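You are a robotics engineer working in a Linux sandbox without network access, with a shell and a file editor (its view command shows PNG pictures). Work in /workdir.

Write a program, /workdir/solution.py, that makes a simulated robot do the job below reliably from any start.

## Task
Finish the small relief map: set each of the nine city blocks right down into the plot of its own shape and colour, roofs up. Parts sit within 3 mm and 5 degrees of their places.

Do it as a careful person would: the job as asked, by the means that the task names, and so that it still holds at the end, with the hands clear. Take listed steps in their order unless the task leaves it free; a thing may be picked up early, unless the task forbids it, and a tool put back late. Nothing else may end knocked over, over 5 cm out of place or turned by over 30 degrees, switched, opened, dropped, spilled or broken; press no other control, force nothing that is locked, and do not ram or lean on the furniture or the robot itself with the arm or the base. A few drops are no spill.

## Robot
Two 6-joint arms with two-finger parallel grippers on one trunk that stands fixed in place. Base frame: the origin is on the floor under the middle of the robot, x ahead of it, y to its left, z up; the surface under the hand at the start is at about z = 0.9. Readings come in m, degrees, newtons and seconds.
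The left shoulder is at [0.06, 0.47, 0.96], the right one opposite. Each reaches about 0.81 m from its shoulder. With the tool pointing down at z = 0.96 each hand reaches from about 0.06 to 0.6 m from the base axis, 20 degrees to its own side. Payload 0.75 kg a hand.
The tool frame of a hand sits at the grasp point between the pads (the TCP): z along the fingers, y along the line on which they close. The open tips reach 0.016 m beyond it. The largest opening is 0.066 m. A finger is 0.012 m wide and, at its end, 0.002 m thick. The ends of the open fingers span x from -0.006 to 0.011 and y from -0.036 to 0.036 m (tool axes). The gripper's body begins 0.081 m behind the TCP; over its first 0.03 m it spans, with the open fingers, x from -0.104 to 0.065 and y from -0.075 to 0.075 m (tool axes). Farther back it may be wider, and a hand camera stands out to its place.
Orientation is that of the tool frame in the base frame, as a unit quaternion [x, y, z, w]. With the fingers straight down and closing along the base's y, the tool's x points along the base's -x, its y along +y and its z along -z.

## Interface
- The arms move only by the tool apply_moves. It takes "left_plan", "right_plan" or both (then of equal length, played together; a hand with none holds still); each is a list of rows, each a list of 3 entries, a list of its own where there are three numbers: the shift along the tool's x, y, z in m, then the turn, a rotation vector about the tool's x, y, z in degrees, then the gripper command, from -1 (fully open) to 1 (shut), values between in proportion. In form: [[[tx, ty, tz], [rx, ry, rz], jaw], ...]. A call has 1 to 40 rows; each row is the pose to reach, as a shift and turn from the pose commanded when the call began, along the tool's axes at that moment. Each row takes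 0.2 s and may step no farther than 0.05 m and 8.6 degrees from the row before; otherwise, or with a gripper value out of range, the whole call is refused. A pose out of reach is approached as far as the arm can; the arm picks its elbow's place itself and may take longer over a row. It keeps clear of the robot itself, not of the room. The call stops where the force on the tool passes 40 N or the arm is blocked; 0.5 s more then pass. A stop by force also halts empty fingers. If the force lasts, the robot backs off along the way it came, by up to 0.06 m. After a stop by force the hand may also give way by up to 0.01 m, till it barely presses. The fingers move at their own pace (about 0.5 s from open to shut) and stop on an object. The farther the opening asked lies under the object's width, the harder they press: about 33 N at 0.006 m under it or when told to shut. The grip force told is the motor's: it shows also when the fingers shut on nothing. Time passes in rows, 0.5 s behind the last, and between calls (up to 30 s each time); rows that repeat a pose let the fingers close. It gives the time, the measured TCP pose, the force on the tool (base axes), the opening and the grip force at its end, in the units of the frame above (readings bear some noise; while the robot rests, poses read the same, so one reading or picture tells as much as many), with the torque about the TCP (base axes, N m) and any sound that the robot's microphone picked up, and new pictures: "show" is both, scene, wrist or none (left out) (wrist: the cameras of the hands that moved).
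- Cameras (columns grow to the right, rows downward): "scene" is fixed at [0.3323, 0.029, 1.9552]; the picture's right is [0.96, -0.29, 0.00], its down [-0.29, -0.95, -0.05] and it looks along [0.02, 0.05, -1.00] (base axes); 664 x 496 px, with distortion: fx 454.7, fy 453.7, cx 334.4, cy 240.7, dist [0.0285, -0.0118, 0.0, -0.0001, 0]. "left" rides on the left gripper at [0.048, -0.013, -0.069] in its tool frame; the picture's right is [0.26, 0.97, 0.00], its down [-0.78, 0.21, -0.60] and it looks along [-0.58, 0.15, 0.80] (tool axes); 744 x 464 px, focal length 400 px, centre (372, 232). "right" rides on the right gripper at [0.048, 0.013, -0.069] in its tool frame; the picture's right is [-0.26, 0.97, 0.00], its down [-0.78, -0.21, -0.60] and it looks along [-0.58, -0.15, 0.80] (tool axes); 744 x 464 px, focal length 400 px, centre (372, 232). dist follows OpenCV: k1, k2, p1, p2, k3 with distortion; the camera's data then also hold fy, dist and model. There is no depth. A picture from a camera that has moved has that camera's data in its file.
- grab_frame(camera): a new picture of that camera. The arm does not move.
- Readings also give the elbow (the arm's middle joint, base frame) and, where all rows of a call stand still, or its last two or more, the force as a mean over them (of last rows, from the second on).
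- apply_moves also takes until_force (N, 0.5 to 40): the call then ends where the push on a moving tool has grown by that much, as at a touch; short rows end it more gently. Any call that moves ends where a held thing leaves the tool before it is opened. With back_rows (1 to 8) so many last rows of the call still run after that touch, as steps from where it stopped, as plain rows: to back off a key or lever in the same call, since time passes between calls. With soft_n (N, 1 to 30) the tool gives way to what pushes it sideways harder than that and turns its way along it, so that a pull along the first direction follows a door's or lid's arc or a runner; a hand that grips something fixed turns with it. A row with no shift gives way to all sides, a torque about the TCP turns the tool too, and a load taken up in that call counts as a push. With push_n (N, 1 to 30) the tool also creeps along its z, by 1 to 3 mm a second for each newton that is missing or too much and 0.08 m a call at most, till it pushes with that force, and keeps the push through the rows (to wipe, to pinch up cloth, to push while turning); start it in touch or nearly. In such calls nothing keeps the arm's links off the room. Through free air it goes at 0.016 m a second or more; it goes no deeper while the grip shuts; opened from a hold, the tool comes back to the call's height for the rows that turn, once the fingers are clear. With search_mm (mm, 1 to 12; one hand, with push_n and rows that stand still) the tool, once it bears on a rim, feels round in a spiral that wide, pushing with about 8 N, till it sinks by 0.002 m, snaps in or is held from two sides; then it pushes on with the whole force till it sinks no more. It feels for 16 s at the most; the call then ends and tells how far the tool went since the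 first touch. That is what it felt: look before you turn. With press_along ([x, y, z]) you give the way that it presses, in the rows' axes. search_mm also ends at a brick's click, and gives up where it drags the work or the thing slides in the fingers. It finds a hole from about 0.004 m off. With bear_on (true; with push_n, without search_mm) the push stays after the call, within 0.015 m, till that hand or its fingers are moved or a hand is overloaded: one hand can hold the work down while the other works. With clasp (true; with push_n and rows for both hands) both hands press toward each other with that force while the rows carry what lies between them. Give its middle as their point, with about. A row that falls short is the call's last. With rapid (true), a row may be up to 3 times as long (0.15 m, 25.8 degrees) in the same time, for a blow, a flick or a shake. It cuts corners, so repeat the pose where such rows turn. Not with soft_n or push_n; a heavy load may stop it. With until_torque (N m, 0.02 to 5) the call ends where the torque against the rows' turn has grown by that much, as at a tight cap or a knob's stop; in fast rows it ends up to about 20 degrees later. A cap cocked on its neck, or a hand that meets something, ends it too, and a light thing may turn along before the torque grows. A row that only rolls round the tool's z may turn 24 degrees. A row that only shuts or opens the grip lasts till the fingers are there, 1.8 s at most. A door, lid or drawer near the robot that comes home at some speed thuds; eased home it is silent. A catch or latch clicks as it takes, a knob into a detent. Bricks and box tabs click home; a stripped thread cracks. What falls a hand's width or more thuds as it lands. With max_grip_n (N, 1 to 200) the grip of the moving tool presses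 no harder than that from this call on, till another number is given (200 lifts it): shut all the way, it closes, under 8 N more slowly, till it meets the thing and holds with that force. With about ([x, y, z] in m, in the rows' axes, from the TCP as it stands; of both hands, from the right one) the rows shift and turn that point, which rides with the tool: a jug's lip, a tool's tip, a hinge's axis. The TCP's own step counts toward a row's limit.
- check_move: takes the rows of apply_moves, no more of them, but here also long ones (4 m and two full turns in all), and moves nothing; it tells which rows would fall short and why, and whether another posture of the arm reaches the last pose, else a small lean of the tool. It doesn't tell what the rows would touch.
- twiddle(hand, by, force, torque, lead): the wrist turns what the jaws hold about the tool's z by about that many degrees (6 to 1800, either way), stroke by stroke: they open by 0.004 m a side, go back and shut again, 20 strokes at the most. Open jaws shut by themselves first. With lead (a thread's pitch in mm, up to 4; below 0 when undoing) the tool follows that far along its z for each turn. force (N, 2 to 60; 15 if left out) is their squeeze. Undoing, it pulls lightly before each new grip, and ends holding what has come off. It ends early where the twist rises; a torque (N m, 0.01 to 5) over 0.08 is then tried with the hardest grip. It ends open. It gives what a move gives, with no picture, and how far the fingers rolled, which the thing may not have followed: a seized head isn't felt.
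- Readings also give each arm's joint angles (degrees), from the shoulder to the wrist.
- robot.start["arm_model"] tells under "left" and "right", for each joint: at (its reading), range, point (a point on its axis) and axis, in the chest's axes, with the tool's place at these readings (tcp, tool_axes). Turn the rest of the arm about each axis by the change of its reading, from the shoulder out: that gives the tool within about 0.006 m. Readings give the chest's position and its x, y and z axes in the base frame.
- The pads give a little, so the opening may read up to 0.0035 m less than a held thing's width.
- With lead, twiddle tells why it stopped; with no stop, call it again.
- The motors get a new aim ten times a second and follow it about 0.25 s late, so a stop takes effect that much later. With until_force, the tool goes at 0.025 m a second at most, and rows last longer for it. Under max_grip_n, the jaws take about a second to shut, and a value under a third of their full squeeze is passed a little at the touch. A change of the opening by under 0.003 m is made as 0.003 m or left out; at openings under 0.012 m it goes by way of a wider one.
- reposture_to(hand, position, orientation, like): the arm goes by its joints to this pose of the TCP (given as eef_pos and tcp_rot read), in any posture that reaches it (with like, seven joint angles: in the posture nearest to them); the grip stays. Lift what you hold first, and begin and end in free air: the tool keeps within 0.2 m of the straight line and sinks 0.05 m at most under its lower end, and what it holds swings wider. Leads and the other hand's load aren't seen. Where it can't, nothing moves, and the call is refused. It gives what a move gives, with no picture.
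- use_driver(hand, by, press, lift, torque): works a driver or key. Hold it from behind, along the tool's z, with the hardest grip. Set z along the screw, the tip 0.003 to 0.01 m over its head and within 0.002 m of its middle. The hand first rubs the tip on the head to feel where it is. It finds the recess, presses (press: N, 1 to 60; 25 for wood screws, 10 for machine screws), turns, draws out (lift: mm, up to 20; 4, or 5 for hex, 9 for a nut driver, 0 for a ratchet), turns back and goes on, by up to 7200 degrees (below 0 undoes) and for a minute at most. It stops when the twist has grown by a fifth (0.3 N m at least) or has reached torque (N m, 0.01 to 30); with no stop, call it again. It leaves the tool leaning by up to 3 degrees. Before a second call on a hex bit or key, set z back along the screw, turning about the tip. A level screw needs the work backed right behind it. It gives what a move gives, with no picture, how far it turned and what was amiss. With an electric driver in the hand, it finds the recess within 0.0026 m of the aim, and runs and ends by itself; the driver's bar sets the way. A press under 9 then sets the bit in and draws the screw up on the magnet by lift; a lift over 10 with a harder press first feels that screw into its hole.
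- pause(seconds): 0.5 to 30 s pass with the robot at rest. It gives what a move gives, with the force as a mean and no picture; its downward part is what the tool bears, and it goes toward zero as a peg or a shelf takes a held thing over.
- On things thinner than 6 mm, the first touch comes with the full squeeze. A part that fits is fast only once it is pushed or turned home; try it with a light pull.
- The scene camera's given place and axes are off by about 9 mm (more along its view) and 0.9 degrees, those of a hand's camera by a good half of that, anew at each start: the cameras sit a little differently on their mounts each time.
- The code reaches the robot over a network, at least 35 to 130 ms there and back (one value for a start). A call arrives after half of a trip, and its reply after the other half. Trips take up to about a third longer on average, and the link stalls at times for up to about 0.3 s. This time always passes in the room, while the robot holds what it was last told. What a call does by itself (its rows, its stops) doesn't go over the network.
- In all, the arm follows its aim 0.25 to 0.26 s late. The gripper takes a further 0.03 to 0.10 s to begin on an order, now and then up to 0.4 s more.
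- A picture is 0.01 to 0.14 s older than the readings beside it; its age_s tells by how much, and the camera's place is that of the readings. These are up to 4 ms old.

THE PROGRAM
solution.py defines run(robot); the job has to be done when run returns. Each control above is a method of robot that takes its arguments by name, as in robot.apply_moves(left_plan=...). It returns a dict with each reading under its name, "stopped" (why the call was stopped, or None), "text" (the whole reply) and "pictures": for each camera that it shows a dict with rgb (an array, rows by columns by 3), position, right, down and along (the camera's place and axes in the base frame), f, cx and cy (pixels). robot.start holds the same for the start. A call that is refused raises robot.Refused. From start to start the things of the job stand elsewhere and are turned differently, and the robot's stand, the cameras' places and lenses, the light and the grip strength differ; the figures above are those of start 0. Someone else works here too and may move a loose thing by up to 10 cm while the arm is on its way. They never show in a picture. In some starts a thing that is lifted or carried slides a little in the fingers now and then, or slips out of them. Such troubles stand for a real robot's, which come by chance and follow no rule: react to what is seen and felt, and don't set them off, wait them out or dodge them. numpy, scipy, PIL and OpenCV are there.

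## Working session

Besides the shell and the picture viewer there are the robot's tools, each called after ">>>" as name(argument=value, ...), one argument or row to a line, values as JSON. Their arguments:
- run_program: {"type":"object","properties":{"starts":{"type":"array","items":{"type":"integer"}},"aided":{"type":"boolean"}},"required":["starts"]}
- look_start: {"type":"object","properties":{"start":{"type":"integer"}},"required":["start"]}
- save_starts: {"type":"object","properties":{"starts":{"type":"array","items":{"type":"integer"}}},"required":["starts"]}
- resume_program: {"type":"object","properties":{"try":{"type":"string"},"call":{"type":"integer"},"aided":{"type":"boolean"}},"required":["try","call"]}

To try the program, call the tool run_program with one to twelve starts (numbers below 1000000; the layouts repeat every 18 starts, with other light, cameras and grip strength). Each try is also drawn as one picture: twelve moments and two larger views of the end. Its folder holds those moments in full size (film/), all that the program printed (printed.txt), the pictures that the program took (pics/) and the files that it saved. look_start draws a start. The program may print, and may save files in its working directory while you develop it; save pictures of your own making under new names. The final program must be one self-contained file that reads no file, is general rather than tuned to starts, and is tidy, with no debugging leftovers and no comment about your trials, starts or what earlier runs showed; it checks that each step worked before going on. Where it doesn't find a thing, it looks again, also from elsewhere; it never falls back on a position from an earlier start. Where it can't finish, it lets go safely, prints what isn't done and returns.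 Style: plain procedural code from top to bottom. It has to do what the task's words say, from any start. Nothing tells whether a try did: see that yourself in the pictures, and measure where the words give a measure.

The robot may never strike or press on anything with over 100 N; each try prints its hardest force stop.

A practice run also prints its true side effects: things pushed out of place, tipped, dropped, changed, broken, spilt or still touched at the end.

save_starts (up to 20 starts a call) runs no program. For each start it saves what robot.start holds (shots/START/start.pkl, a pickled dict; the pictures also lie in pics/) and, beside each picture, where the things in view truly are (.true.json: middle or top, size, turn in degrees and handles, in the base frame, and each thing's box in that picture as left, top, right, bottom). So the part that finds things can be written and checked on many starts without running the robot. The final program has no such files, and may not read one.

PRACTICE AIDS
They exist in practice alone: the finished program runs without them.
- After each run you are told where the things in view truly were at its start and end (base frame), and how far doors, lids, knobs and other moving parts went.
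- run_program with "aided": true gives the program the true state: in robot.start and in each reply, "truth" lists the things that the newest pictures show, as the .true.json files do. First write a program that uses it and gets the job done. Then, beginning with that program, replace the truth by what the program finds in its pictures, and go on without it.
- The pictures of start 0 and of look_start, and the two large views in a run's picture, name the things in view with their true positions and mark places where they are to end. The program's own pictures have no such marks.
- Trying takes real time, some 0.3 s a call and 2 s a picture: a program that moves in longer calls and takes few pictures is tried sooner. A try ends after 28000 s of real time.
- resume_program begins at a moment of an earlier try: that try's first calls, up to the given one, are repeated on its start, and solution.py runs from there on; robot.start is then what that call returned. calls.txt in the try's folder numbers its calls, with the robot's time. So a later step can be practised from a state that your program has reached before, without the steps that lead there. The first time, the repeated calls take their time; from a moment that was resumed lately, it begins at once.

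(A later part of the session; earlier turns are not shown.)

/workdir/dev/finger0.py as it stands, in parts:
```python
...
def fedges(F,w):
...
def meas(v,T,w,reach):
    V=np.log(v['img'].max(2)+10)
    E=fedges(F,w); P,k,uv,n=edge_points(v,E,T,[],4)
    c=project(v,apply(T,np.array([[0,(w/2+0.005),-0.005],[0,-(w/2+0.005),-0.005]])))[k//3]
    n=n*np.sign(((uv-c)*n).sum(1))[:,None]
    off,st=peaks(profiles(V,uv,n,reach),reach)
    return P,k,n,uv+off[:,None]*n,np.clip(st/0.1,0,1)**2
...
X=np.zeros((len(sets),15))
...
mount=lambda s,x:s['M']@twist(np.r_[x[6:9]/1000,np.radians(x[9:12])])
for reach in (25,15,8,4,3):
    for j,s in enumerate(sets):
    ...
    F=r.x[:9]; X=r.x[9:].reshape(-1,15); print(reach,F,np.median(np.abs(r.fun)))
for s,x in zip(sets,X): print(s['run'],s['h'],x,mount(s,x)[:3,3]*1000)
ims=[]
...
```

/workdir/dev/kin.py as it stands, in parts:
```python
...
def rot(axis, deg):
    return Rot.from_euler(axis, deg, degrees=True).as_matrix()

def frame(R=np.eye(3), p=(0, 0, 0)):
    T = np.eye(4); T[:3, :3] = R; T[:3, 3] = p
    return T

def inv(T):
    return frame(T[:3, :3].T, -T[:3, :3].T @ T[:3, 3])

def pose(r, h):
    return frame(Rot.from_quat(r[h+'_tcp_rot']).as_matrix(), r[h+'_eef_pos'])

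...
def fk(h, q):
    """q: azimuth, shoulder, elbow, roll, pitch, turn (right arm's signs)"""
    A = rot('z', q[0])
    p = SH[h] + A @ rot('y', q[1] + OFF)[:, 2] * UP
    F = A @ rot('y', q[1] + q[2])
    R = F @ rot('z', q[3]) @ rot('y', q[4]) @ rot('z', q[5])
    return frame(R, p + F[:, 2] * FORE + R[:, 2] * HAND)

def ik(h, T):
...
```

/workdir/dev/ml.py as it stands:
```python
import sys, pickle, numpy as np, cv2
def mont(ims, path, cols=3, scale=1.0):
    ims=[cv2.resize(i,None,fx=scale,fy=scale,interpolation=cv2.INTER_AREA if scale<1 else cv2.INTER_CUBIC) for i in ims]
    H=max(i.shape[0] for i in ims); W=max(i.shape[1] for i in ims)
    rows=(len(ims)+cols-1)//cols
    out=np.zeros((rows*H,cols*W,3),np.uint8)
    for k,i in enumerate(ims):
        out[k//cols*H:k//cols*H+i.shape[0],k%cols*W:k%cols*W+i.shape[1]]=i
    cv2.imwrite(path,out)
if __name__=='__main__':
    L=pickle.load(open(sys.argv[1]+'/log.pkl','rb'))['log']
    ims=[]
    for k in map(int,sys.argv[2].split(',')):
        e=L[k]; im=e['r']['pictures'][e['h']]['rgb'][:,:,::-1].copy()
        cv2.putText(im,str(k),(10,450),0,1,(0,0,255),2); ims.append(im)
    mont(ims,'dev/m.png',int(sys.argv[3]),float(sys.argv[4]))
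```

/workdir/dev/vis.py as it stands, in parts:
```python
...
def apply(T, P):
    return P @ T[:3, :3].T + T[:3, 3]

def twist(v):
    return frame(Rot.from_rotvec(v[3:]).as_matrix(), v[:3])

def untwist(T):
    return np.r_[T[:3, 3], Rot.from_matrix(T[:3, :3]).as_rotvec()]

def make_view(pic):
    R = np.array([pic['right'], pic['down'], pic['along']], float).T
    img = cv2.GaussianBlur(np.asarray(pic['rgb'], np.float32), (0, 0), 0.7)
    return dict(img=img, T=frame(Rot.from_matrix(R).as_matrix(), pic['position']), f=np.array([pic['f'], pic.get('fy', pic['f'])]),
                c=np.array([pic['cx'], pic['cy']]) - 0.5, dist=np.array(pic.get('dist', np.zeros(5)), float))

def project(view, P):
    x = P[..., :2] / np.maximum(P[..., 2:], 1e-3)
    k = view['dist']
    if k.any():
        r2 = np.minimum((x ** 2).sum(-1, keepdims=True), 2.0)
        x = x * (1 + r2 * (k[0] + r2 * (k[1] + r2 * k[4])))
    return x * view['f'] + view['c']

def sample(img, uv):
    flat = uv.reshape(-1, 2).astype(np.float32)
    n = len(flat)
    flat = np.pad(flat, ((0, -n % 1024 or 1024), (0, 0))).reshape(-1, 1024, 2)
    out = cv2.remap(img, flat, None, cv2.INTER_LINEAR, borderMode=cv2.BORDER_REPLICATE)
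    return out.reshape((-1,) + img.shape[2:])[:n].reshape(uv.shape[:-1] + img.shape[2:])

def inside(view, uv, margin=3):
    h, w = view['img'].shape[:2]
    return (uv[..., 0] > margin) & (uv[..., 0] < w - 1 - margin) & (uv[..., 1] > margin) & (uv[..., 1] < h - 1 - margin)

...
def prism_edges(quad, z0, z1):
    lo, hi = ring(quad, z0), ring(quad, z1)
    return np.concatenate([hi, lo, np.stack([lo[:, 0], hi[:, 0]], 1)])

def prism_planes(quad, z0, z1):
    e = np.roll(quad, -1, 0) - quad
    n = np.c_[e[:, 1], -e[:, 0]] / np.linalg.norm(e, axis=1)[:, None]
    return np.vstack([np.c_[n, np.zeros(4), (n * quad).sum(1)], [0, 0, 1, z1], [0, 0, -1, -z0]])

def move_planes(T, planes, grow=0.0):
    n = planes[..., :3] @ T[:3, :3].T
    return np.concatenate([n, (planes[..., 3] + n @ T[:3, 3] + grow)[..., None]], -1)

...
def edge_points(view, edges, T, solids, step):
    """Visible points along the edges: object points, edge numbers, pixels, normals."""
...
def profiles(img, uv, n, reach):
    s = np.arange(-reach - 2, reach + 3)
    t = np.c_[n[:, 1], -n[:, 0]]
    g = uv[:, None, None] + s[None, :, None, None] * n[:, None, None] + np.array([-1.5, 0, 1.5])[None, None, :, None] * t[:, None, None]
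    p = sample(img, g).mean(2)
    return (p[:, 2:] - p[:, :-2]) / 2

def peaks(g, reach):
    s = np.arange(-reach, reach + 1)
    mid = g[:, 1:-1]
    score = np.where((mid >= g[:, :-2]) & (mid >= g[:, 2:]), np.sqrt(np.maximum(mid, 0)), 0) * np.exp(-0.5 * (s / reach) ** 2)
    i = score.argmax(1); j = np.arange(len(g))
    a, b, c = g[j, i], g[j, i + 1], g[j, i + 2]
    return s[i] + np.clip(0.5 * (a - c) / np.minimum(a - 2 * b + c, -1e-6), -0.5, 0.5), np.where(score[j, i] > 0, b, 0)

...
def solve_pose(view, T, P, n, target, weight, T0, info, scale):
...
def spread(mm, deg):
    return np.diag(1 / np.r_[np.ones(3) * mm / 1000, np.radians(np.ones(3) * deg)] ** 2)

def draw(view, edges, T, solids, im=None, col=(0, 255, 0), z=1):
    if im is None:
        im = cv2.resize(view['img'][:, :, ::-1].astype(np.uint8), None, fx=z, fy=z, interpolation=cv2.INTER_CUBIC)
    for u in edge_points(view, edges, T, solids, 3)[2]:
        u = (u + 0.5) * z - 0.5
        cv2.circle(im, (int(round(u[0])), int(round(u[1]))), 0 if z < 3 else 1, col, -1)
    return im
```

View /workdir/dev/m.png

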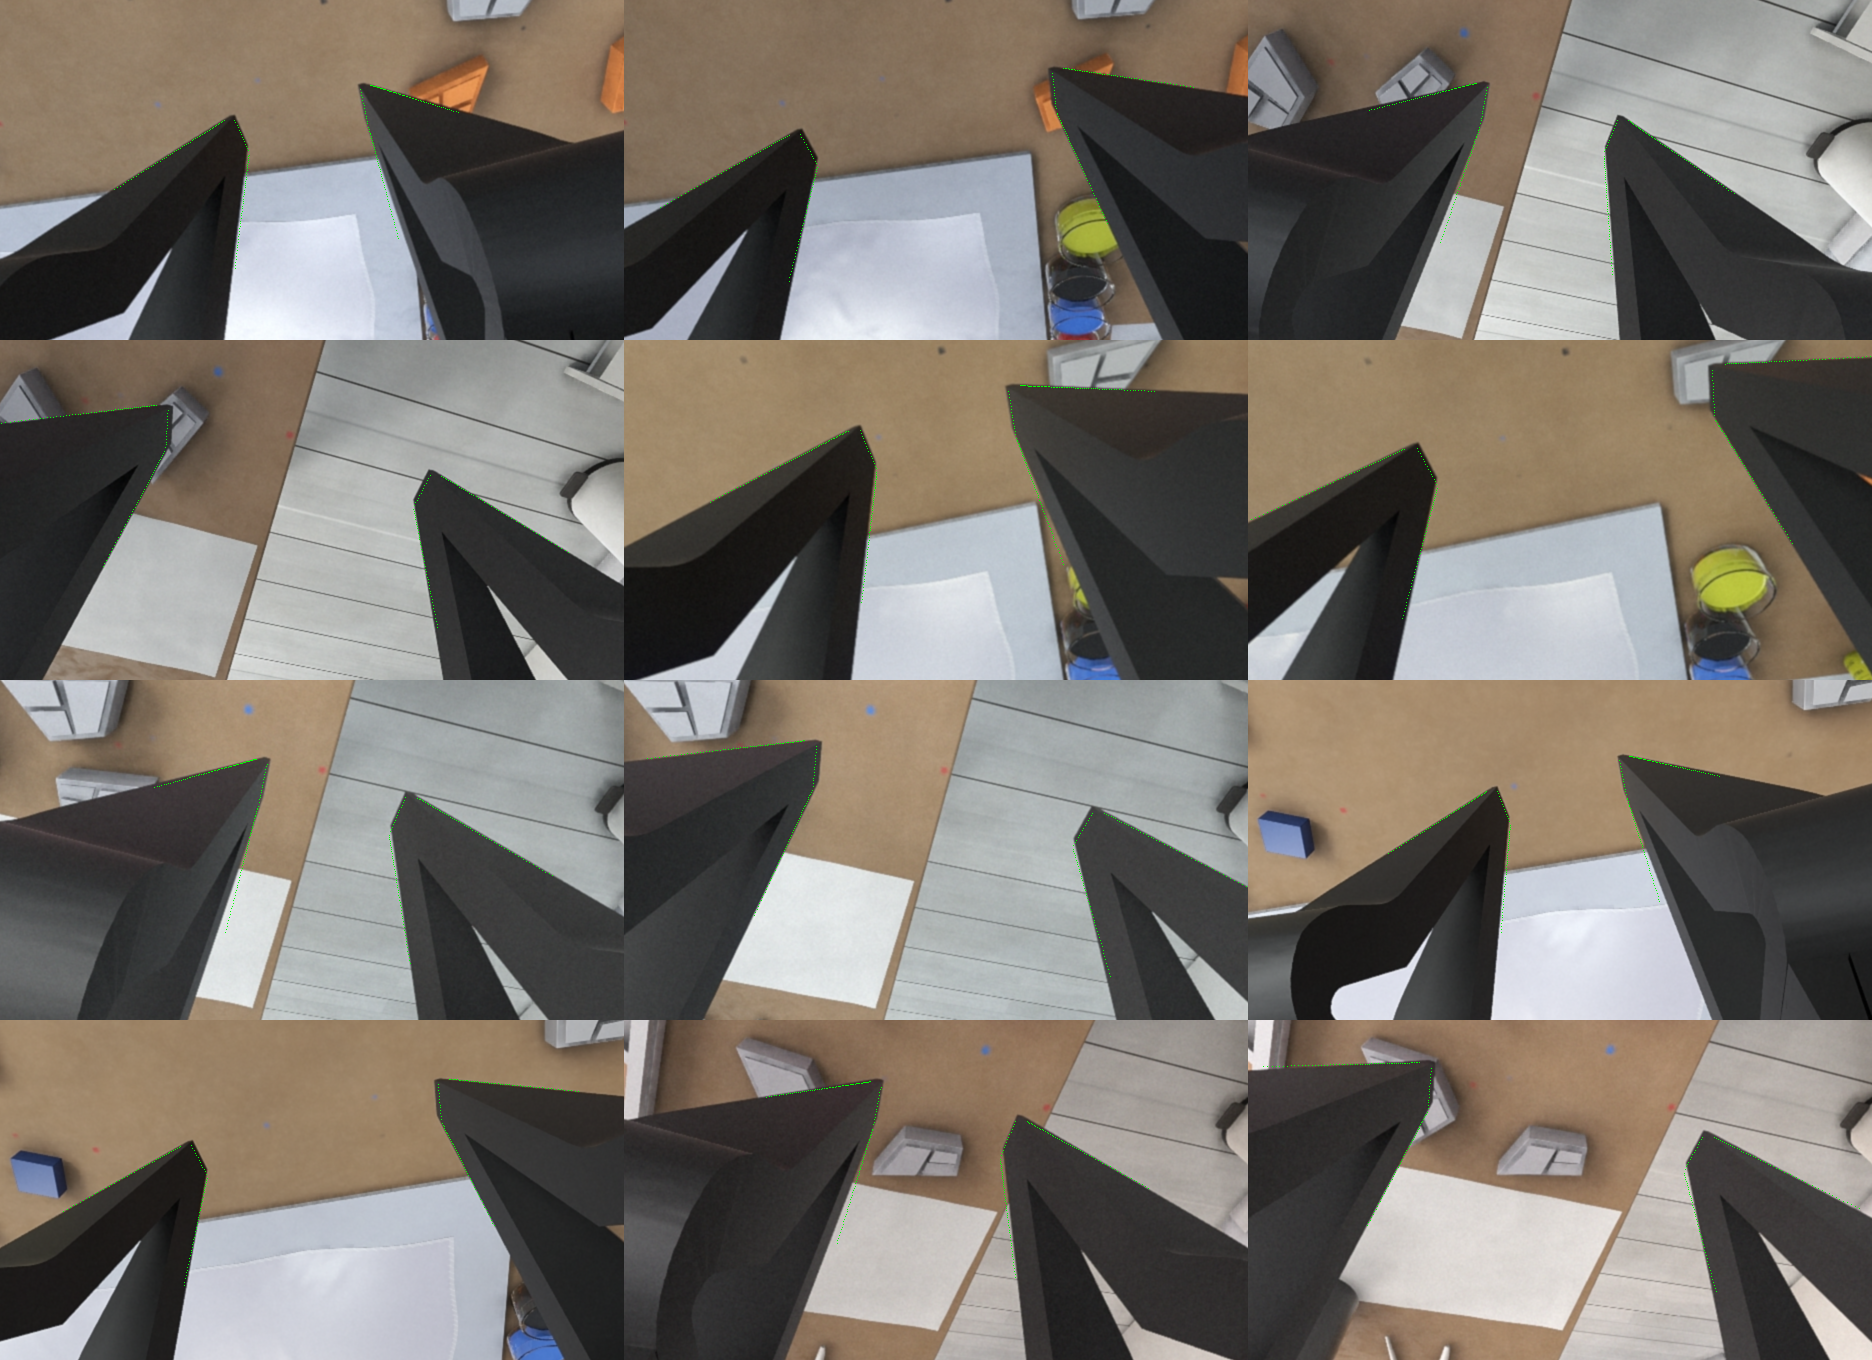

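```bash
cd /workdir; python3 - <<'E'
s=open('dev/finger0.py').read()
a=s.index("for reach in (25"); b=s.index("for s,x in zip(sets,X): print")
s=s[:a]+'''
def gn(fun,x,nrob,n=4):
    for _ in range(n):
        r=fun(x); J=np.array([(fun(x+1e-4*e)-r)/1e-4 for e in np.eye(len(x))]).T
        w=np.ones(len(r)); w[:nrob]=1/(1+r[:nrob]**2)
        x=x-np.linalg.solve(J.T@(J*w[:,None])+1e-6*np.eye(len(x)),J.T@(w*r))
    return x,fun(x)
for reach in (25,15,8,4,3):
    for j,s in enumerate(sets):
        s['m']=[meas(v,inv(mount(s,X[j])),w,reach) for v,w in s['vs']]
    def res(x):
        out=[]; f=x[:9]
        for s,y in zip(sets,x[9:].reshape(-1,6)):
            T=inv(mount(s,np.r_[np.zeros(6),y]))
            for (v,w),(P,k,n,tg,wt) in zip(s['vs'],s['m']):
                C=apply(T,fedges(f,w)); nn=np.cross(C[:,0],C[:,1]); nn/=np.linalg.norm(nn[:,:2],axis=1)[:,None]
                out.append(((nn[k,:2]*(tg-v['c'])/v['f']).sum(1)+nn[k,2])*400*wt/max(0.6,reach/5))
        y=x[9:].reshape(-1,6)
        out.append(np.r_[(y/[4,4,4,.4,.4,.4]).ravel(),(f[2]-16)*10,(f[0]+f[1])*10])
        return np.concatenate(out)
    x0=np.r_[F,X[:,6:12].ravel()]
    x,r=gn(res,x0,len(res(x0))-38)
    F=x[:9]; X[:,6:12]=x[9:].reshape(-1,6); print(reach,F,np.median(np.abs(r)))
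print(F.round(3).tolist())
for s,x in zip(sets,X):
    if not s['b']: continue
    def res(y):
        out=[]
        for d in s['b']:
            a=fk(s['h'],ik(s['h'],d['tool'])+y[:6])@twist(np.r_[y[6:9]/1000,np.radians(y[9:12])]); b=d['Tb']@twist(np.r_[y[12:14]/1000,y[15]/1000,0,0,np.radians(y[14])])@inv(d['T'])@inv(mount(s,x))
            out.append(np.r_[(b-a)[:3,3]*1000,Rot.from_matrix(b[:3,:3]@a[:3,:3].T).as_rotvec(degrees=True)*4])
        out.append(np.r_[y[:6]/3,y[6:9]/6,y[9:12]/0.5,y[12:15]/0.4,y[15]/0.3])
        return np.concatenate(out)
    y,r=gn(res,np.zeros(16),0); print(s['run'],s['h'],y,r.std())
'''+s[b:]
open('dev/finger0.py','w').write(s)
E
time python3 dev/finger0.py
```

```text
25 [-4.88  4.89 16.02  2.98  0.35  0.21  0.4   0.07  0.1 ] 0.04066303998669474
15 [-4.82  4.83 16.02  2.41  0.35  0.21  0.42 -0.03  0.1 ] 0.03485887390765793
8 [-4.86  4.87 16.02  2.19  0.36  0.21  0.43 -0.05  0.1 ] 0.058999301223053996
4 [-4.88  4.88 16.02  2.12  0.36  0.2   0.43 -0.05  0.1 ] 0.11339498381325586
3 [-4.88  4.89 16.02  2.1   0.36  0.2   0.43 -0.05  0.1 ] 0.15004803910306785
[-4.88, 4.886, 16.019, 2.102, 0.356, 0.204, 0.429, -0.053, 0.099]
004_start2 right [ 2.83 -1.44  1.51 -4.37 -3.78 -2.28  5.3   0.37 -3.58 -0.17 -0.01 -0.06  0.    0.21  1.14 -0.01] 0.7707617872167776
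004_start3 right [ 0.77 -0.3  -0.32 -1.49  0.18  0.8   5.28  0.34 -3.46 -0.3  -0.03  0.02 -0.04 -0.07 -0.3  -0.02] 0.7750730790836284
004_start11 right [ 0.7   0.35 -0.92 -2.15  1.   -1.8   5.32  0.37 -2.31 -0.06 -0.1  -0.05  0.08  0.04 -0.59 -0.05] 0.5908962198041561
004_start11 left [-0.84  0.48 -0.6   2.41  0.37  0.64  5.24 -0.52 -3.61  0.06  0.09  0.02  0.06 -0.08 -0.22 -0.04] 0.4425108772892229
004_start2 right [ 0.    0.    0.    0.    0.    0.    4.83  3.38 -7.09 -0.38 -0.65 -0.1   0.    0.    0.  ] [ 48.99  17.56 -76.72]
004_start2 left [ 0.    0.    0.    0.    0.    0.    2.6   2.71 -5.2  -0.03 -0.08 -0.42  0.    0.    0.  ] [ 48.96 -10.24 -74.83]
004_start3 right [ 0.    0.    0.    0.    0.    0.    0.87 11.17  8.64  0.38 -0.38  0.3   0.    0.    0.  ] [ 36.33  10.1  -67.85]
004_start3 left [ 0.    0.    0.    0.    0.    0.   -5.02  2.39  1.69 -0.11 -0.15  0.26  0.    0.    0.  ] [ 43.45 -16.88 -69.33]
004_start11 right [  0.     0.     0.     0.     0.     0.    -1.82   6.96 -10.37   0.27   0.21   0.21   0.     0.     0.  ] [ 48.98  12.53 -81.71]
004_start11 left [ 0.    0.    0.    0.    0.    0.   -1.89  6.12 -0.55 -0.66 -0.26 -0.32  0.    0.    0.  ] [ 42.76 -13.32 -72.93]
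real	0m5.935s
user	0m7.566s
sys	0m0.305s
```

```bash
cd /workdir; cat >> dev/finger0.py <<'E'
cal={}
for s,x in zip(sets,X):
    Mt=twist(np.r_[5.3e-3,0,-3.5e-3,0,0,0])@mount(s,x)
    def res(y):
        out=[]
        for d in s['b']:
            a=fk(s['h'],ik(s['h'],d['tool'])+y[:6]); b=d['Tb']@inv(d['T'])@inv(Mt)
            out.append(np.r_[(b-a)[:3,3]*1000,Rot.from_matrix(b[:3,:3]@a[:3,:3].T).as_rotvec(degrees=True)*4])
        out.append(y/3)
        return np.concatenate(out)
    cal[s['run'],s['h']]=(gn(res,np.zeros(6),0)[0] if s['b'] else None,Mt)
pickle.dump(cal,open('dev/cal.pkl','wb'))
E
python3 dev/finger0.py >/dev/null; cat > dev/blk0.py <<'E'
import pickle,sys; sys.path.insert(0,'dev')
from vis import *
from ml import mont
plots,_=pickle.load(open('dev/board0.pkl','rb')); cal=pickle.load(open('dev/cal.pkl','rb'))
SZ={('g',70):0,('p',82):1,('o',70):2,('p',59):3,('o',84):4,('g',71):5,('o',58):6,('g',82):7,('p',73):8}
def ident(t): return SZ[t['name'][0],round(t['size'][0]*1000)]
obs=[]
for run in ('004_start2','004_start3','004_start11'):
    D=pickle.load(open(f'runs/{run}/log.pkl','rb'))
    for e in D['log']:
        h=e['h']; off,Mt=cal[run,h]
        if off is None or not e['tag'] or e['tag'] in('jaw','scene'): continue
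        C=fk(h,ik(h,pose(e['r'],h))+off)@Mt
        for t in e['r']['truth']:
            if 'block' in t['name'] and 'size' in t:
                T=inv(C)@frame(rot('z',t['yaw']),[*t['centre'][:2],0.9])
                v=make_view(e['r']['pictures'][h]); u=project(v,T[:3,3])
                if inside(v,u,60) and np.linalg.norm(T[:3,3])<0.22 and (u[1]<170 or abs(u[0]-372)<80):
                    obs.append(dict(b=ident(t),T=T,pic=e['r']['pictures'][h],h=h,Mt=Mt,w=e['r'][h+'_width'],size=t['size'],run=run))
    del D
pickle.dump(obs,open('dev/blkobs.pkl','wb'))
ims=[]
for b in range(9):
    o=[o for o in obs if o['b']==b]; print(b,len(o),o[0]['size'])
    o=max(o,key=lambda o:inv(o['T'])[2,3]/np.linalg.norm(o['T'][:3,3])-2*np.linalg.norm(o['T'][:3,3]))
    X,Y=np.meshgrid((np.arange(600)-300)/6000,-(np.arange(480)-240)/6000)
    v=make_view(o['pic']); im=sample(v['img'],project(v,apply(o['T'],np.dstack([X,Y,0*X+o['size'][2]-0.001]))))[:,:,::-1].astype(np.uint8).copy()
    ims.append(im)
mont(ims,'dev/m.png',3,1)
E
python3 dev/blk0.py
```

```text
0 24 [0.07, 0.039, 0.024]
1 6 [0.082, 0.046, 0.025]
2 19 [0.07, 0.051, 0.023]
3 8 [0.059, 0.068, 0.025]
4 21 [0.084, 0.052, 0.024]
5 7 [0.071, 0.039, 0.025]
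6 19 [0.058, 0.04, 0.023]
7 7 [0.082, 0.046, 0.025]
8 21 [0.073, 0.054, 0.023]
```

View /workdir/dev/m.png

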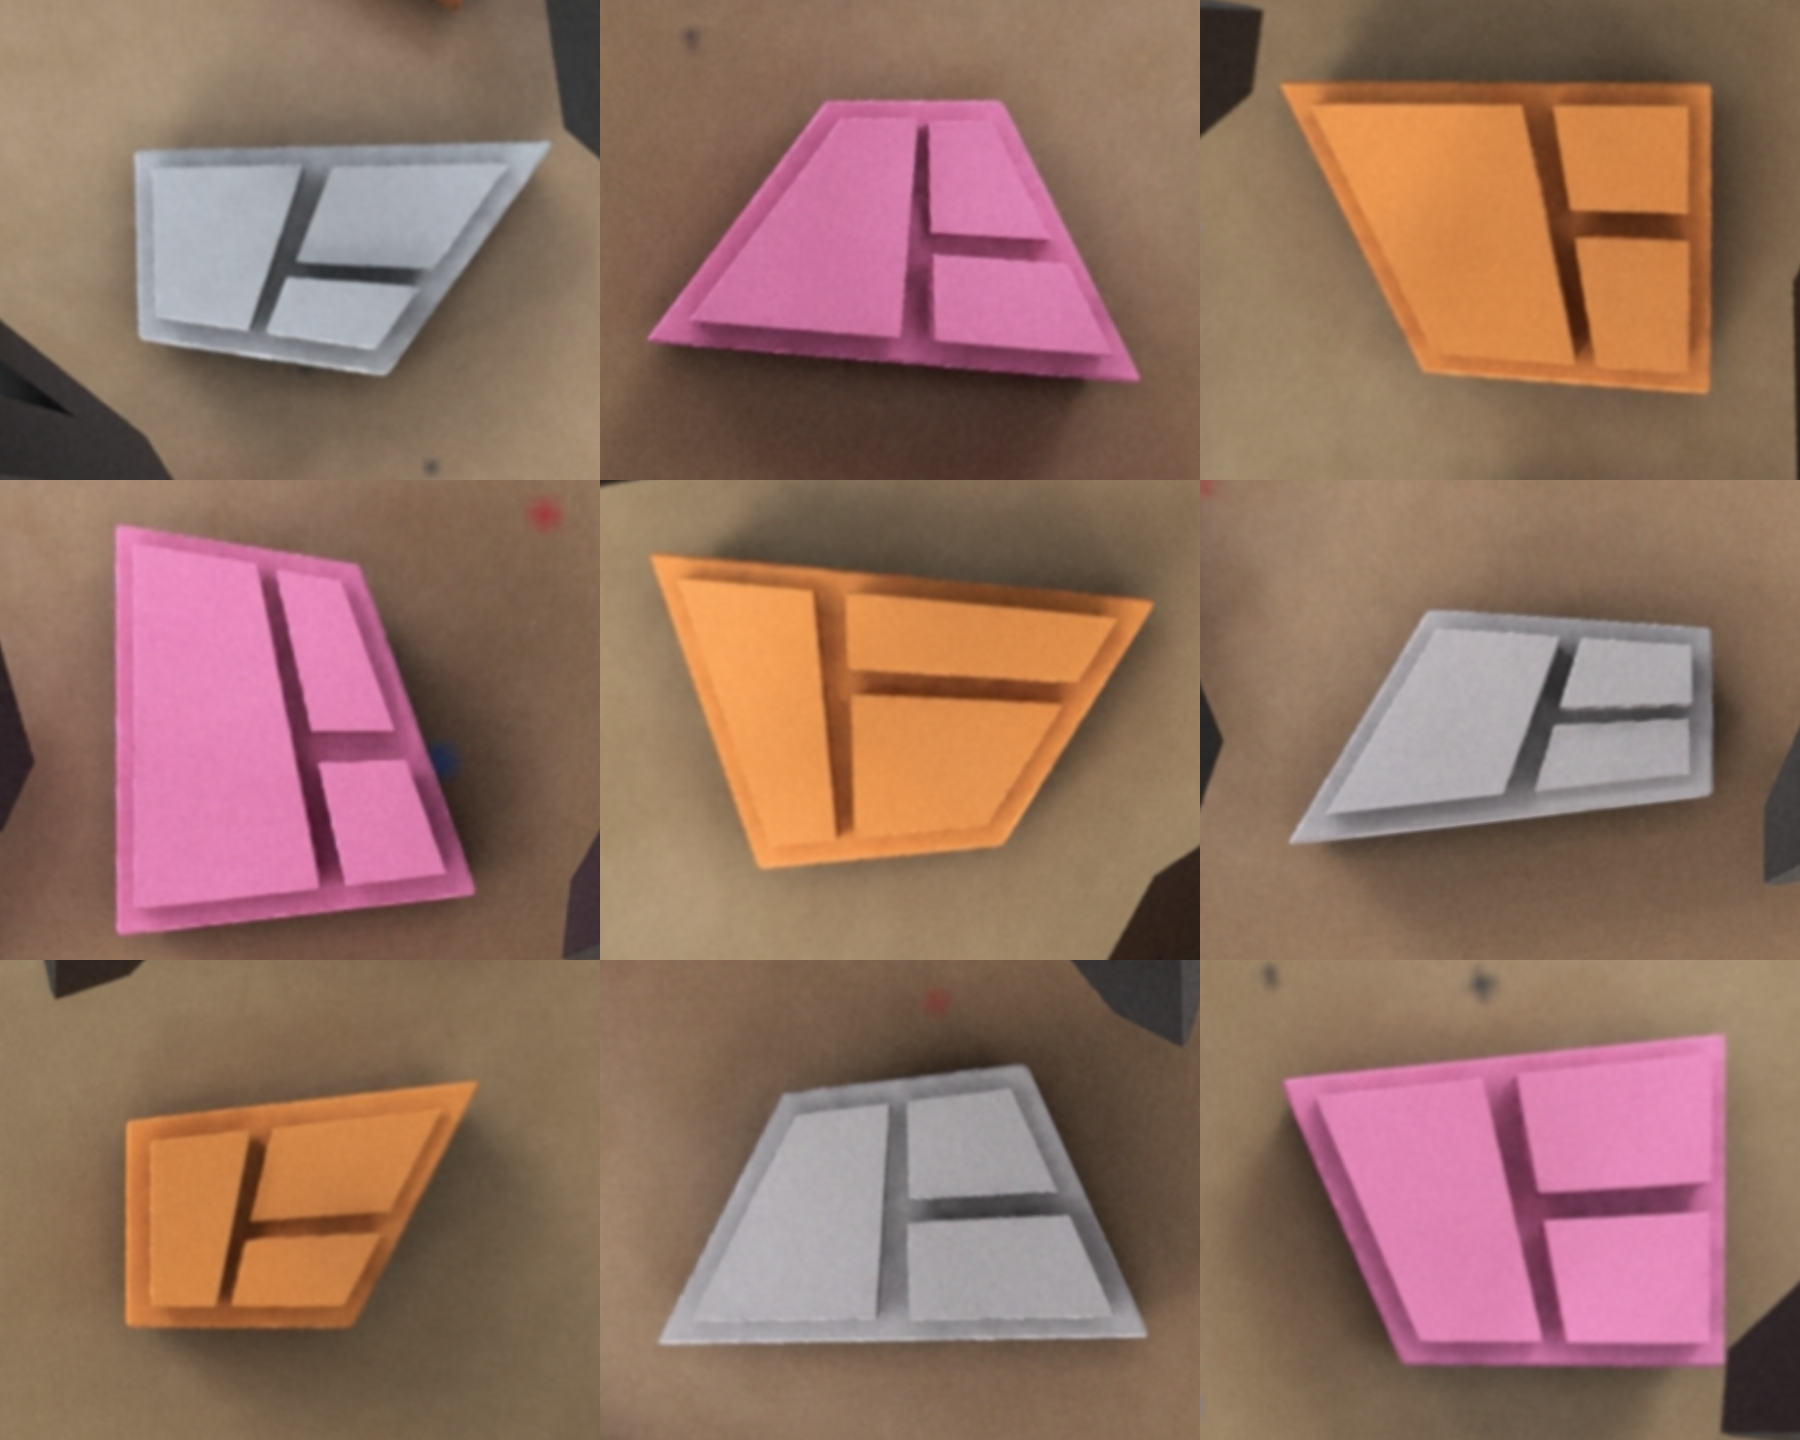

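```bash
cd /workdir; cat >> dev/vis.py <<'E'

def finger_edges(width):
    """Outline of the two finger ends in the tool frame; the finger lies to the same side of every edge."""
    out = []
    for s in (1, -1):
        y = width * 500
        tip_far, tip_near, tip_out = [0.4, s * y, 12.5], [10.2, s * y, 12.5], [10.2, s * (y + 2.05), 12.5]
        e = np.array([[[-12.05, s * (y + 3.4), -22.5], tip_far], [tip_far, tip_near], [tip_out, [17.35, s * (y + 17.05), -22.5]]])
        out.append(e if s < 0 else e[:, ::-1])
    return np.concatenate(out) / 1000

def finger_solids(width):
    out = []
    for s in (1, -1):
        y = width * 500
        out.append([[0, 0, 1, 12.5], [0, 0, -1, 58], [1, 0, 0.204, 12.75], [-1, 0, 0.356, 4.05], [0, -s, -0.099, -y - 1.24], [0, s, 0.429, y + 7.4]])
        out.append([[0.5, 0, 1, -16], [0, 0, -1, 58], [1, 0, 0, 26], [-1, 0, 0, 0], [0, -s, -0.099, -y - 1.24], [0, s, 0, y + 27]])
    out = np.array(out) * [1, 1, 1, 0.001]
    return out / np.linalg.norm(out[..., :3], axis=2, keepdims=True)

def inset(quad, d):
    pl = prism_planes(quad, 0, 1)[:4]
    return np.array([np.linalg.solve(pl[[i - 1, i], :2], pl[[i - 1, i], 3] - d) for i in range(4)])

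def centroid(q):
    m = cv2.moments(np.float32(q * 1000))
    return np.array([m['m10'], m['m01']]) / m['m00'] / 1000
E
cat > dev/blk1.py <<'E'
import pickle,sys; sys.path.insert(0,'dev')
from vis import *
from ml import mont
np.set_printoptions(precision=1,suppress=True,linewidth=190)
plots,_=pickle.load(open('dev/board0.pkl','rb')); obs=pickle.load(open('dev/blkobs.pkl','rb'))
px=np.array([
[[(139,338),(387,376),(550,142),(135,153)],[(157,318),(248,330),(301,165),(153,169)],[(267,333),(378,349),(416,286),(286,279)],[(297,262),(428,269),(507,163),(330,166)]],
[[(648,339),(1140,380),(1002,101),(827,101)],[(692,320),(897,337),(916,119),(838,119)],[(935,340),(1110,354),(1068,264),(934,255)],[(931,232),(1047,239),(995,122),(930,122)]],
[[(1423,372),(1709,393),(1711,85),(1281,85)],[(1437,353),(1574,363),(1522,105),(1311,105)],[(1597,367),(1688,373),(1688,240),(1576,238)],[(1572,209),(1687,213),(1687,107),(1554,106)]],
[[(118,934),(475,893),(360,565),(118,524)],[(135,907),(318,887),(255,565),(135,545)],[(345,885),(445,873),(405,760),(320,762)],[(312,730),(392,729),(341,580),(277,570)]],
[[(759,869),(1003,845),(1154,602),(652,555)],[(772,846),(835,838),(812,591),(680,579)],[(854,836),(989,823),(1061,704),(852,695)],[(850,669),(1075,682),(1116,619),(846,594)]],
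[[(1289,843),(1712,794),(1711,629),(1428,610)],[(1328,813),(1504,793),(1558,636),(1436,629)],[(1536,791),(1689,773),(1689,719),(1555,726)],[(1561,708),(1691,702),(1691,645),(1581,638)]],
[[(126,1326),(352,1328),(478,1080),(127,1122)],[(151,1305),(217,1305),(249,1131),(151,1141)],[(232,1305),(346,1305),(380,1233),(246,1240)],[(251,1221),(390,1212),(443,1108),(271,1128)]],
[[(658,1343),(1148,1337),(1027,1065),(783,1094)],[(695,1319),(876,1317),(888,1104),(795,1115)],[(910,1319),(1111,1316),(1070,1215),(908,1221)],[(909,1198),(1056,1191),(1011,1090),(907,1103)]],
[[(1404,1363),(1725,1365),(1726,1034),(1284,1081)],[(1421,1340),(1540,1340),(1482,1079),(1318,1095)],[(1567,1342),(1707,1342),(1707,1213),(1545,1221)],[(1539,1192),(1709,1181),(1711,1056),(1518,1075)]]],float)
def shape(b,x):
    body=inset(plots[b],x[0]/1000); c=(plots[b].max(0)+plots[b].min(0))/2; body=body-c; hb=x[1]/1000
    pr=[(body,0,hb)]+[(x[5+8*j:13+8*j].reshape(4,2)/1000,hb,x[2+j]/1000) for j in range(3)]
    return np.concatenate([prism_edges(*p) for p in pr]),np.array([prism_planes(*p) for p in pr])
def meas(o,E,S,reach,sel):
    v=o['v']; T=o['T']
    solids=np.concatenate([move_planes(T,S,-0.0001),move_planes(inv(o['Mt']),finger_solids(o['w']),0.001)])
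    P,k,uv,n=edge_points(v,E,T,solids,4); ok=np.isin(k,sel); P,k,uv,n=P[ok],k[ok],uv[ok],n[ok]
    off,st=peaks(np.linalg.norm(profiles(v['img'],uv,n,reach),axis=2),reach)
    return P,k,n,uv+off[:,None]*n,np.clip(st/10,0,1)**2
ims=[]; res_all=[]
for b in range(9):
    os_=[o for o in obs if o['b']==b]; c=(plots[b].max(0)+plots[b].min(0))/2; body=inset(plots[b],0.001)-c
    A=np.linalg.lstsq(np.c_[px[b,0],np.ones(4)],body,rcond=None)[0]
    roofs=np.c_[px[b,1:].reshape(-1,2),np.ones(12)]@A*0.975
    ht=os_[0]['size'][2]*1000
    x=np.r_[1.0,20,ht-1,ht-1,ht-1,roofs.ravel()*1000]
    for o in os_: o['v']=make_view(o['pic']); o['T']=o['T']@frame(p=np.r_[-(body.max(0)+body.min(0))/2,0]); o['T0']=o['T'].copy()
    body_e=np.arange(12); tops=np.r_[body_e,12:16,24:28,36:40]
    for reach,sel in ((8,body_e),(6,body_e),(5,tops),(4,tops),(4,tops),(3,tops),(3,tops),(2,tops),(2,tops)):
        E,S=shape(b,x)
        for o in os_:
            for _ in range(2):
                P,k,n,tg,w=meas(o,E,S,reach,sel); o['T'],_,e=solve_pose(o['v'],o['T'],P,n,tg,w,o['T0'],spread(1.5,0.5),max(reach/4,0.6))
            o['m']=(k,tg,w); o['e']=np.median(np.abs(e[w>0.5]))
        def lines(x,o,d):
            C=apply(o['T']@twist(d),x); nn=np.cross(C[:,0],C[:,1]); nn/=np.linalg.norm(nn[:,:2],axis=1)[:,None]; k,tg,w=o['m']
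            return ((nn[k,:2]*(tg-o['v']['c'])/o['v']['f']).sum(1)+nn[k,2])*400
        Es=[shape(b,x+1e-3*e)[0] for e in np.eye(len(x))]; H=np.eye(len(x))*0.5; g=np.zeros(len(x))
        for o in os_:
            r=lines(E,o,np.zeros(6)); Jx=np.array([(lines(e,o,np.zeros(6))-r)/1e-3 for e in Es]).T; Jp=np.array([(lines(E,o,1e-6*e)-r)/1e-6 for e in np.eye(6)]).T
            w=o['m'][2]/(1+(r/max(reach/3,0.6))**2)**2*0.3; I=spread(1,0.3); d0=untwist(inv(o['T0'])@o['T'])
            App=Jp.T@(Jp*w[:,None])+I; Axp=Jx.T@(Jp*w[:,None]); K=Axp@np.linalg.inv(App)
            H+=Jx.T@(Jx*w[:,None])-K@Axp.T; g+=Jx.T@(w*r)-K@(Jp.T@(w*r)+I@d0)
        x=x-np.linalg.solve(H,g)
    print(b,x[:5].round(2).tolist(),ht,np.round([o['e'] for o in os_],2).max())
    res_all.append(x); E,S=shape(b,x)
    o=min(os_,key=lambda o:inv(o['T'])[2,3]/np.linalg.norm(o['T'][:3,3])+8*np.linalg.norm(o['T'][:3,3]))
    im=draw(o['v'],E,o['T'],np.concatenate([move_planes(o['T'],S,-0.0001),move_planes(inv(o['Mt']),finger_solids(o['w']),0.001)]),z=2)
    u=(project(o['v'],o['T'][:3,3])*2).astype(int); u=np.clip(u,[300,250],[1188,678]); ims.append(im[u[1]-250:u[1]+250,u[0]-300:u[0]+300])
    for o in os_: del o['v']
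pickle.dump(res_all,open('dev/blk1.pkl','wb'))
mont(ims,'dev/m.png',3,1)
E
time python3 dev/blk1.py
```

```text
0 [0.36, 18.98, 23.12, 24.17, 21.76] 24.0 nan
1 [0.98, 20.89, 25.38, 25.99, 23.66] 25.0 0.25
2 [0.2, 18.93, 23.24, 23.73, 22.29] 23.0 nan
3 [0.33, 20.87, 25.11, 25.21, 23.86] 25.0 0.24
4 [0.29, 19.26, 22.1, 22.22, 24.3] 24.0 0.83
5 [0.38, 20.6, 25.26, 22.61, 25.08] 25.0 0.17
6 [0.15, 18.86, 22.55, 22.95, 21.15] 23.0 0.99
7 [0.47, 20.84, 23.17, 25.19, 22.97] 25.0 0.24
8 [0.28, 19.12, 22.51, 23.04, 23.59] 23.0 0.36
numpy/_core/fromnumeric.py:3860: RuntimeWarning: Mean of empty slice.
  return _methods._mean(a, axis=axis, dtype=dtype,
numpy/_core/_methods.py:144: RuntimeWarning: invalid value encountered in scalar divide
  ret = ret.dtype.type(ret / rcount)

real	0m10.740s
user	0m10.710s
sys	0m0.140s
```

View /workdir/dev/m.png

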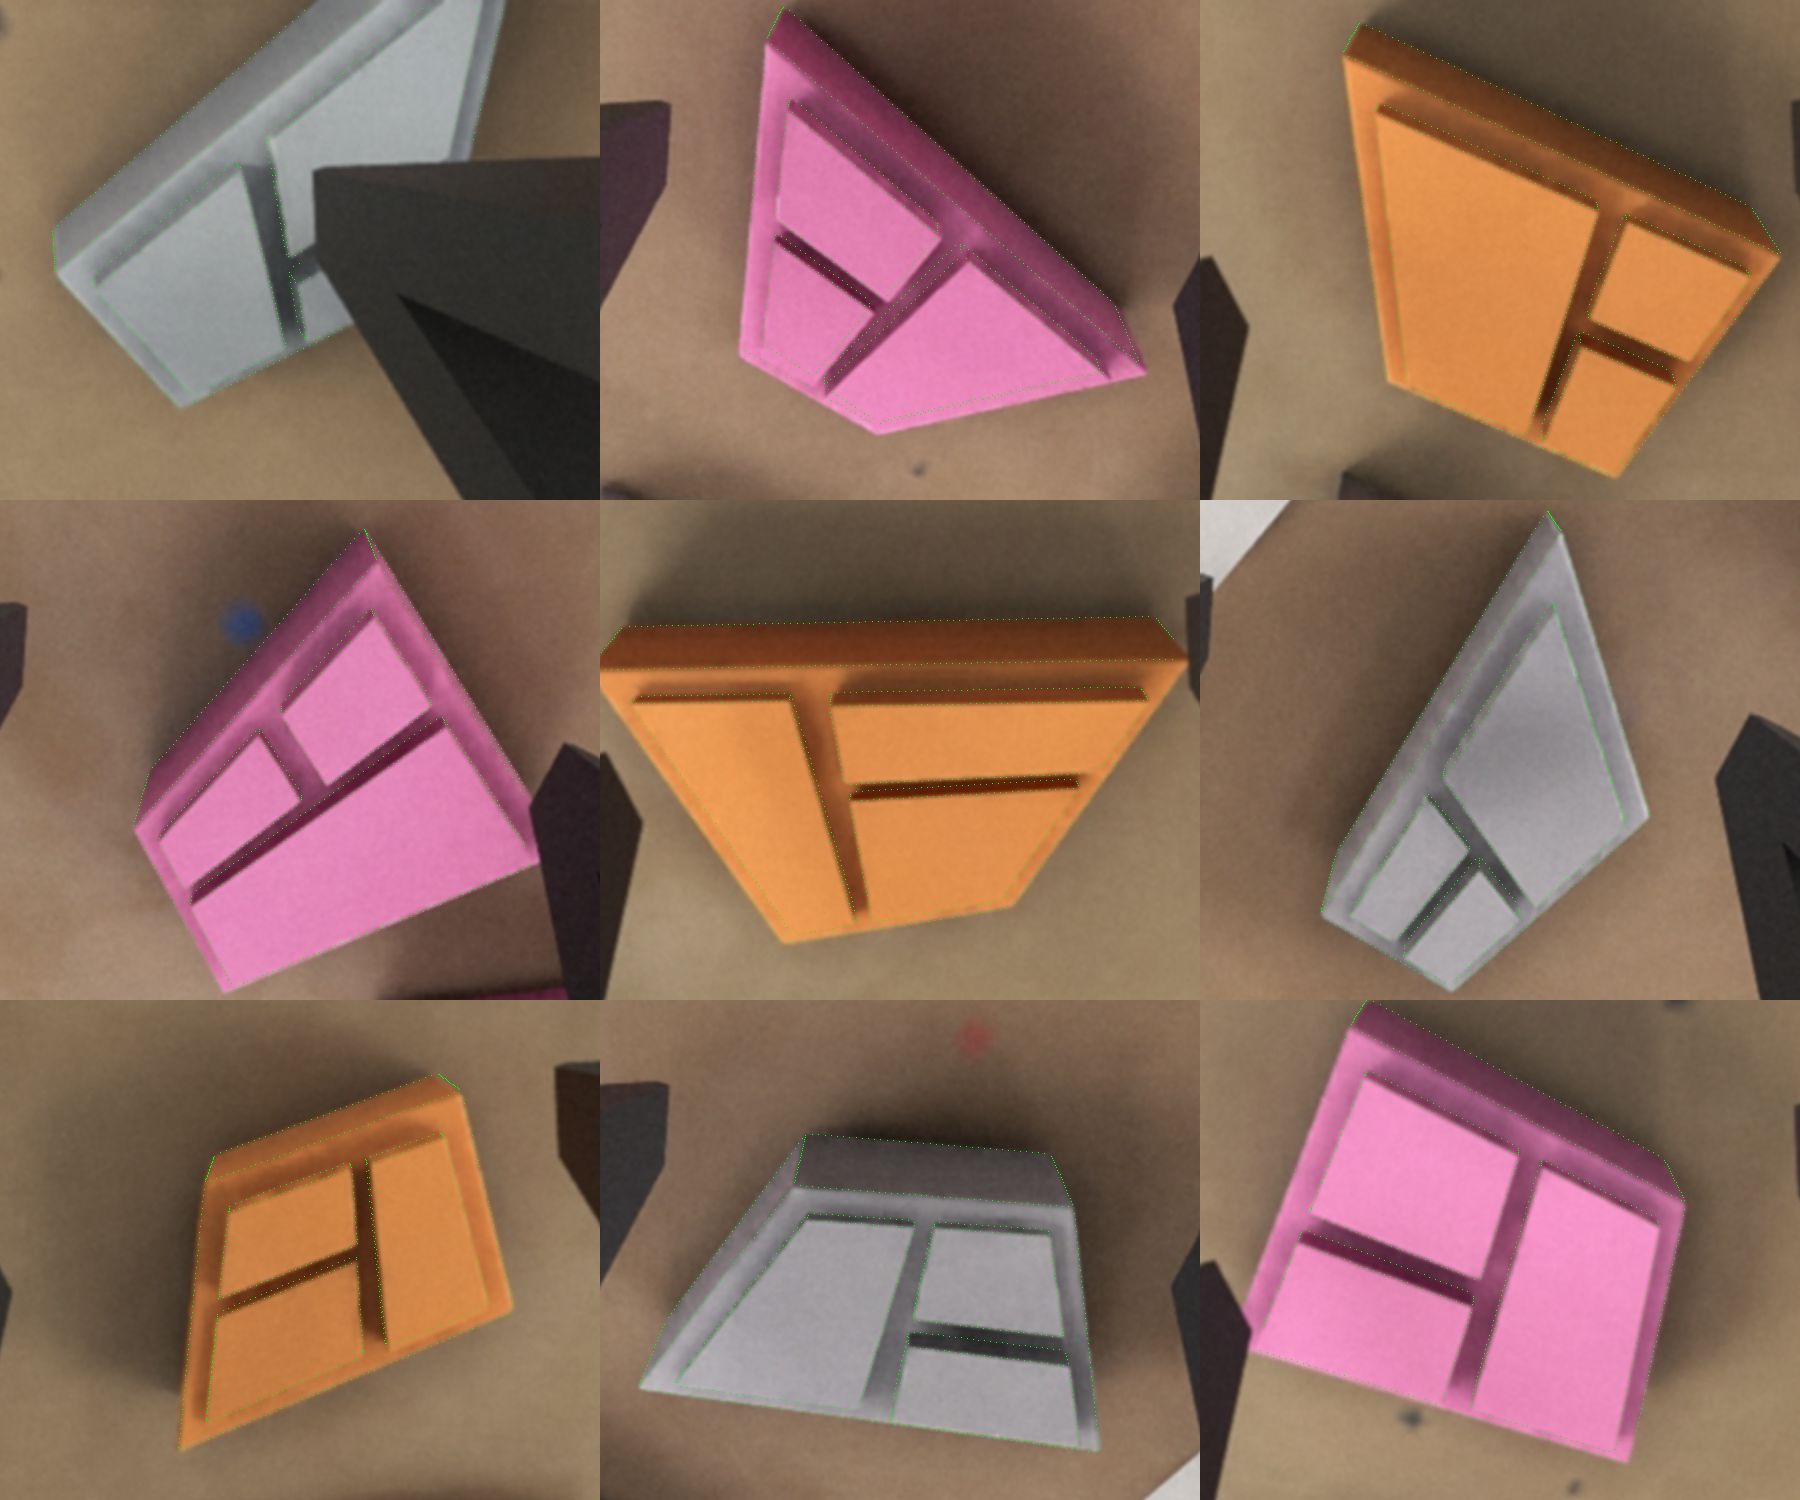

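```bash
cd /workdir; cat > dev/t.py <<'E'
import pickle,sys; sys.path.insert(0,'dev')
from vis import *
np.set_printoptions(precision=2,suppress=True,linewidth=170)
plots,data=pickle.load(open('dev/board0.pkl','rb'))
sz=[(70,39),(82,46),(70,51),(59,68),(84,52),(71,39),(58,40),(82,46),(73,54)]
for b in range(9):
    cs=np.arange(0,2,0.02); s=np.array([np.ptp(inset(plots[b],c/1000),axis=0)*1000 for c in cs])
    okx=cs[np.abs(s[:,0]-sz[b][0])<=0.5]; oky=cs[np.abs(s[:,1]-sz[b][1])<=0.5]
    e=np.roll(plots[b],-1,0)-plots[b]; a=np.degrees(np.arctan2(e[:,1],e[:,0]))
    print(b,okx[[0,-1]],oky[[0,-1]],'len',np.linalg.norm(e,axis=1)*1000,'wedge',((a[0]-a[2])%360-180).round(1),((a[1]-a[3])%360-180).round(1))
for a,b,i,j in [(0,1,1,3),(1,2,1,3),(3,4,1,3),(4,5,1,3),(6,7,1,3),(7,8,1,3),(0,3,0,2),(1,4,0,2),(2,5,0,2),(3,6,0,2),(4,7,0,2),(5,8,0,2)]:
    pl=prism_planes(plots[a],0,1)[i]; print(((plots[b][[j,(j+1)%4]]@pl[:2]-pl[3])*1000),end=' ')
print()
D=pickle.load(open('runs/004_start11/log.pkl','rb'))
ds=np.arange(6,16,0.25); tot=np.zeros(len(ds))
for d in data:
    if d['run']!='004_start11': continue
    v=make_view(D['log'][d['i']]['r']['pictures'][d['h']]); c=inv(d['T'])[:3,3]
    chroma=(v['img'][...,0]-v['img'][...,1])/(v['img'].sum(2)+30)
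    for b in (1,2,3,4,6,8):
        pl=prism_planes(plots[b],0,1)
        for i in range(4):
            m=(plots[b][i]+plots[b][(i+1)%4])/2
            if (pl[i,3]-pl[i,:2]@c[:2])/c[2]<0.4: continue
            val=sample(chroma,project(v,apply(d['T'],np.c_[np.tile(m,(len(ds),1)),-ds/1000])))
            tot+=np.gradient(val)
print(np.c_[ds,tot][tot.argmax()-4:tot.argmax()+5].T)
E
python3 dev/t.py
```

```text
0 [0.94 1.24] [0.48 0.94] len [43.66 50.48 73.27 33.14] wedge -9.6 -36.8
1 [0.78 1.04] [0.88 1.34] len [85.52 54.09 30.05 51.74] wedge -4.7 63.4
2 [0.98 1.34] [0.62 1.08] len [48.59 52.77 73.03 54.98] wedge -4.2 -26.5
3 [0.88 1.3 ] [0.7  1.12] len [61.9  59.64 42.22 70.1 ] wedge 15.9 19.5
4 [0.8  1.08] [0.78 1.22] len [41.99 49.93 87.25 57.52] wedge 10.8 -50.9
5 [0.82 1.14] [0.58 1.  ] len [74.26 29.22 49.04 47.78] wedge 10.4 31.4
6 [0.5  0.84] [0.64 1.08] len [38.12 47.2  60.21 35.02] wedge -6.6 -27.4
7 [0.76 1.06] [0.6  1.06] len [84.9  52.05 42.06 48.53] wedge -6.2 50.9
8 [0.9 1.3] [1.08 1.54] len [54.52 56.72 76.12 53.08] wedge -6.1 -23.5
[8.48 8.38] [8.49 8.46] [8.42 8.42] [8.51 8.45] [8.45 8.5 ] [8.45 8.44] [8.43 8.5 ] [8.48 8.48] [8.5  8.44] [8.48 8.48] [8.45 8.44] [8.45 8.44] 
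[]
```

```bash
cd /workdir; sed -i 's/^print(np.c_\[ds,tot\].*/print(np.c_[ds,tot].T[:,::2])/; s/np.arange(6,16,0.25)/np.arange(3,17,0.25)/' dev/t.py; python3 dev/t.py | tail -4; python3 - <<'E'
import pickle,sys,cv2; sys.path.insert(0,'dev')
from ml import mont
L=pickle.load(open('runs/004_start11/log.pkl','rb'))['log']
ims=[]
for k in (10,11,50,52):
    im=L[k]['r']['pictures']['scene']['rgb'][:,:,::-1]
    im=(255*(im/255)**0.6).astype('uint8'); ims.append(im[130:430,180:480])
mont(ims,'dev/m.png',4,1.6)
E
```

```text
[[ 3.    3.5   4.    4.5   5.    5.5   6.    6.5   7.    7.5   8.    8.5   9.    9.5  10.   10.5  11.   11.5  12.   12.5  13.   13.5  14.   14.5  15.   15.5  16.
  16.5 ]
 [ 0.05  0.05  0.07  0.11  0.15  0.23  0.29  0.33  0.32  0.29  0.24  0.19  0.12  0.07  0.04  0.01  0.   -0.    0.   -0.01 -0.03 -0.02 -0.02 -0.02 -0.02 -0.02 -0.02
  -0.01]]Traceback (most recent call last):
  File "<stdin>", line 6, in <module>
KeyError: 'scene'
```

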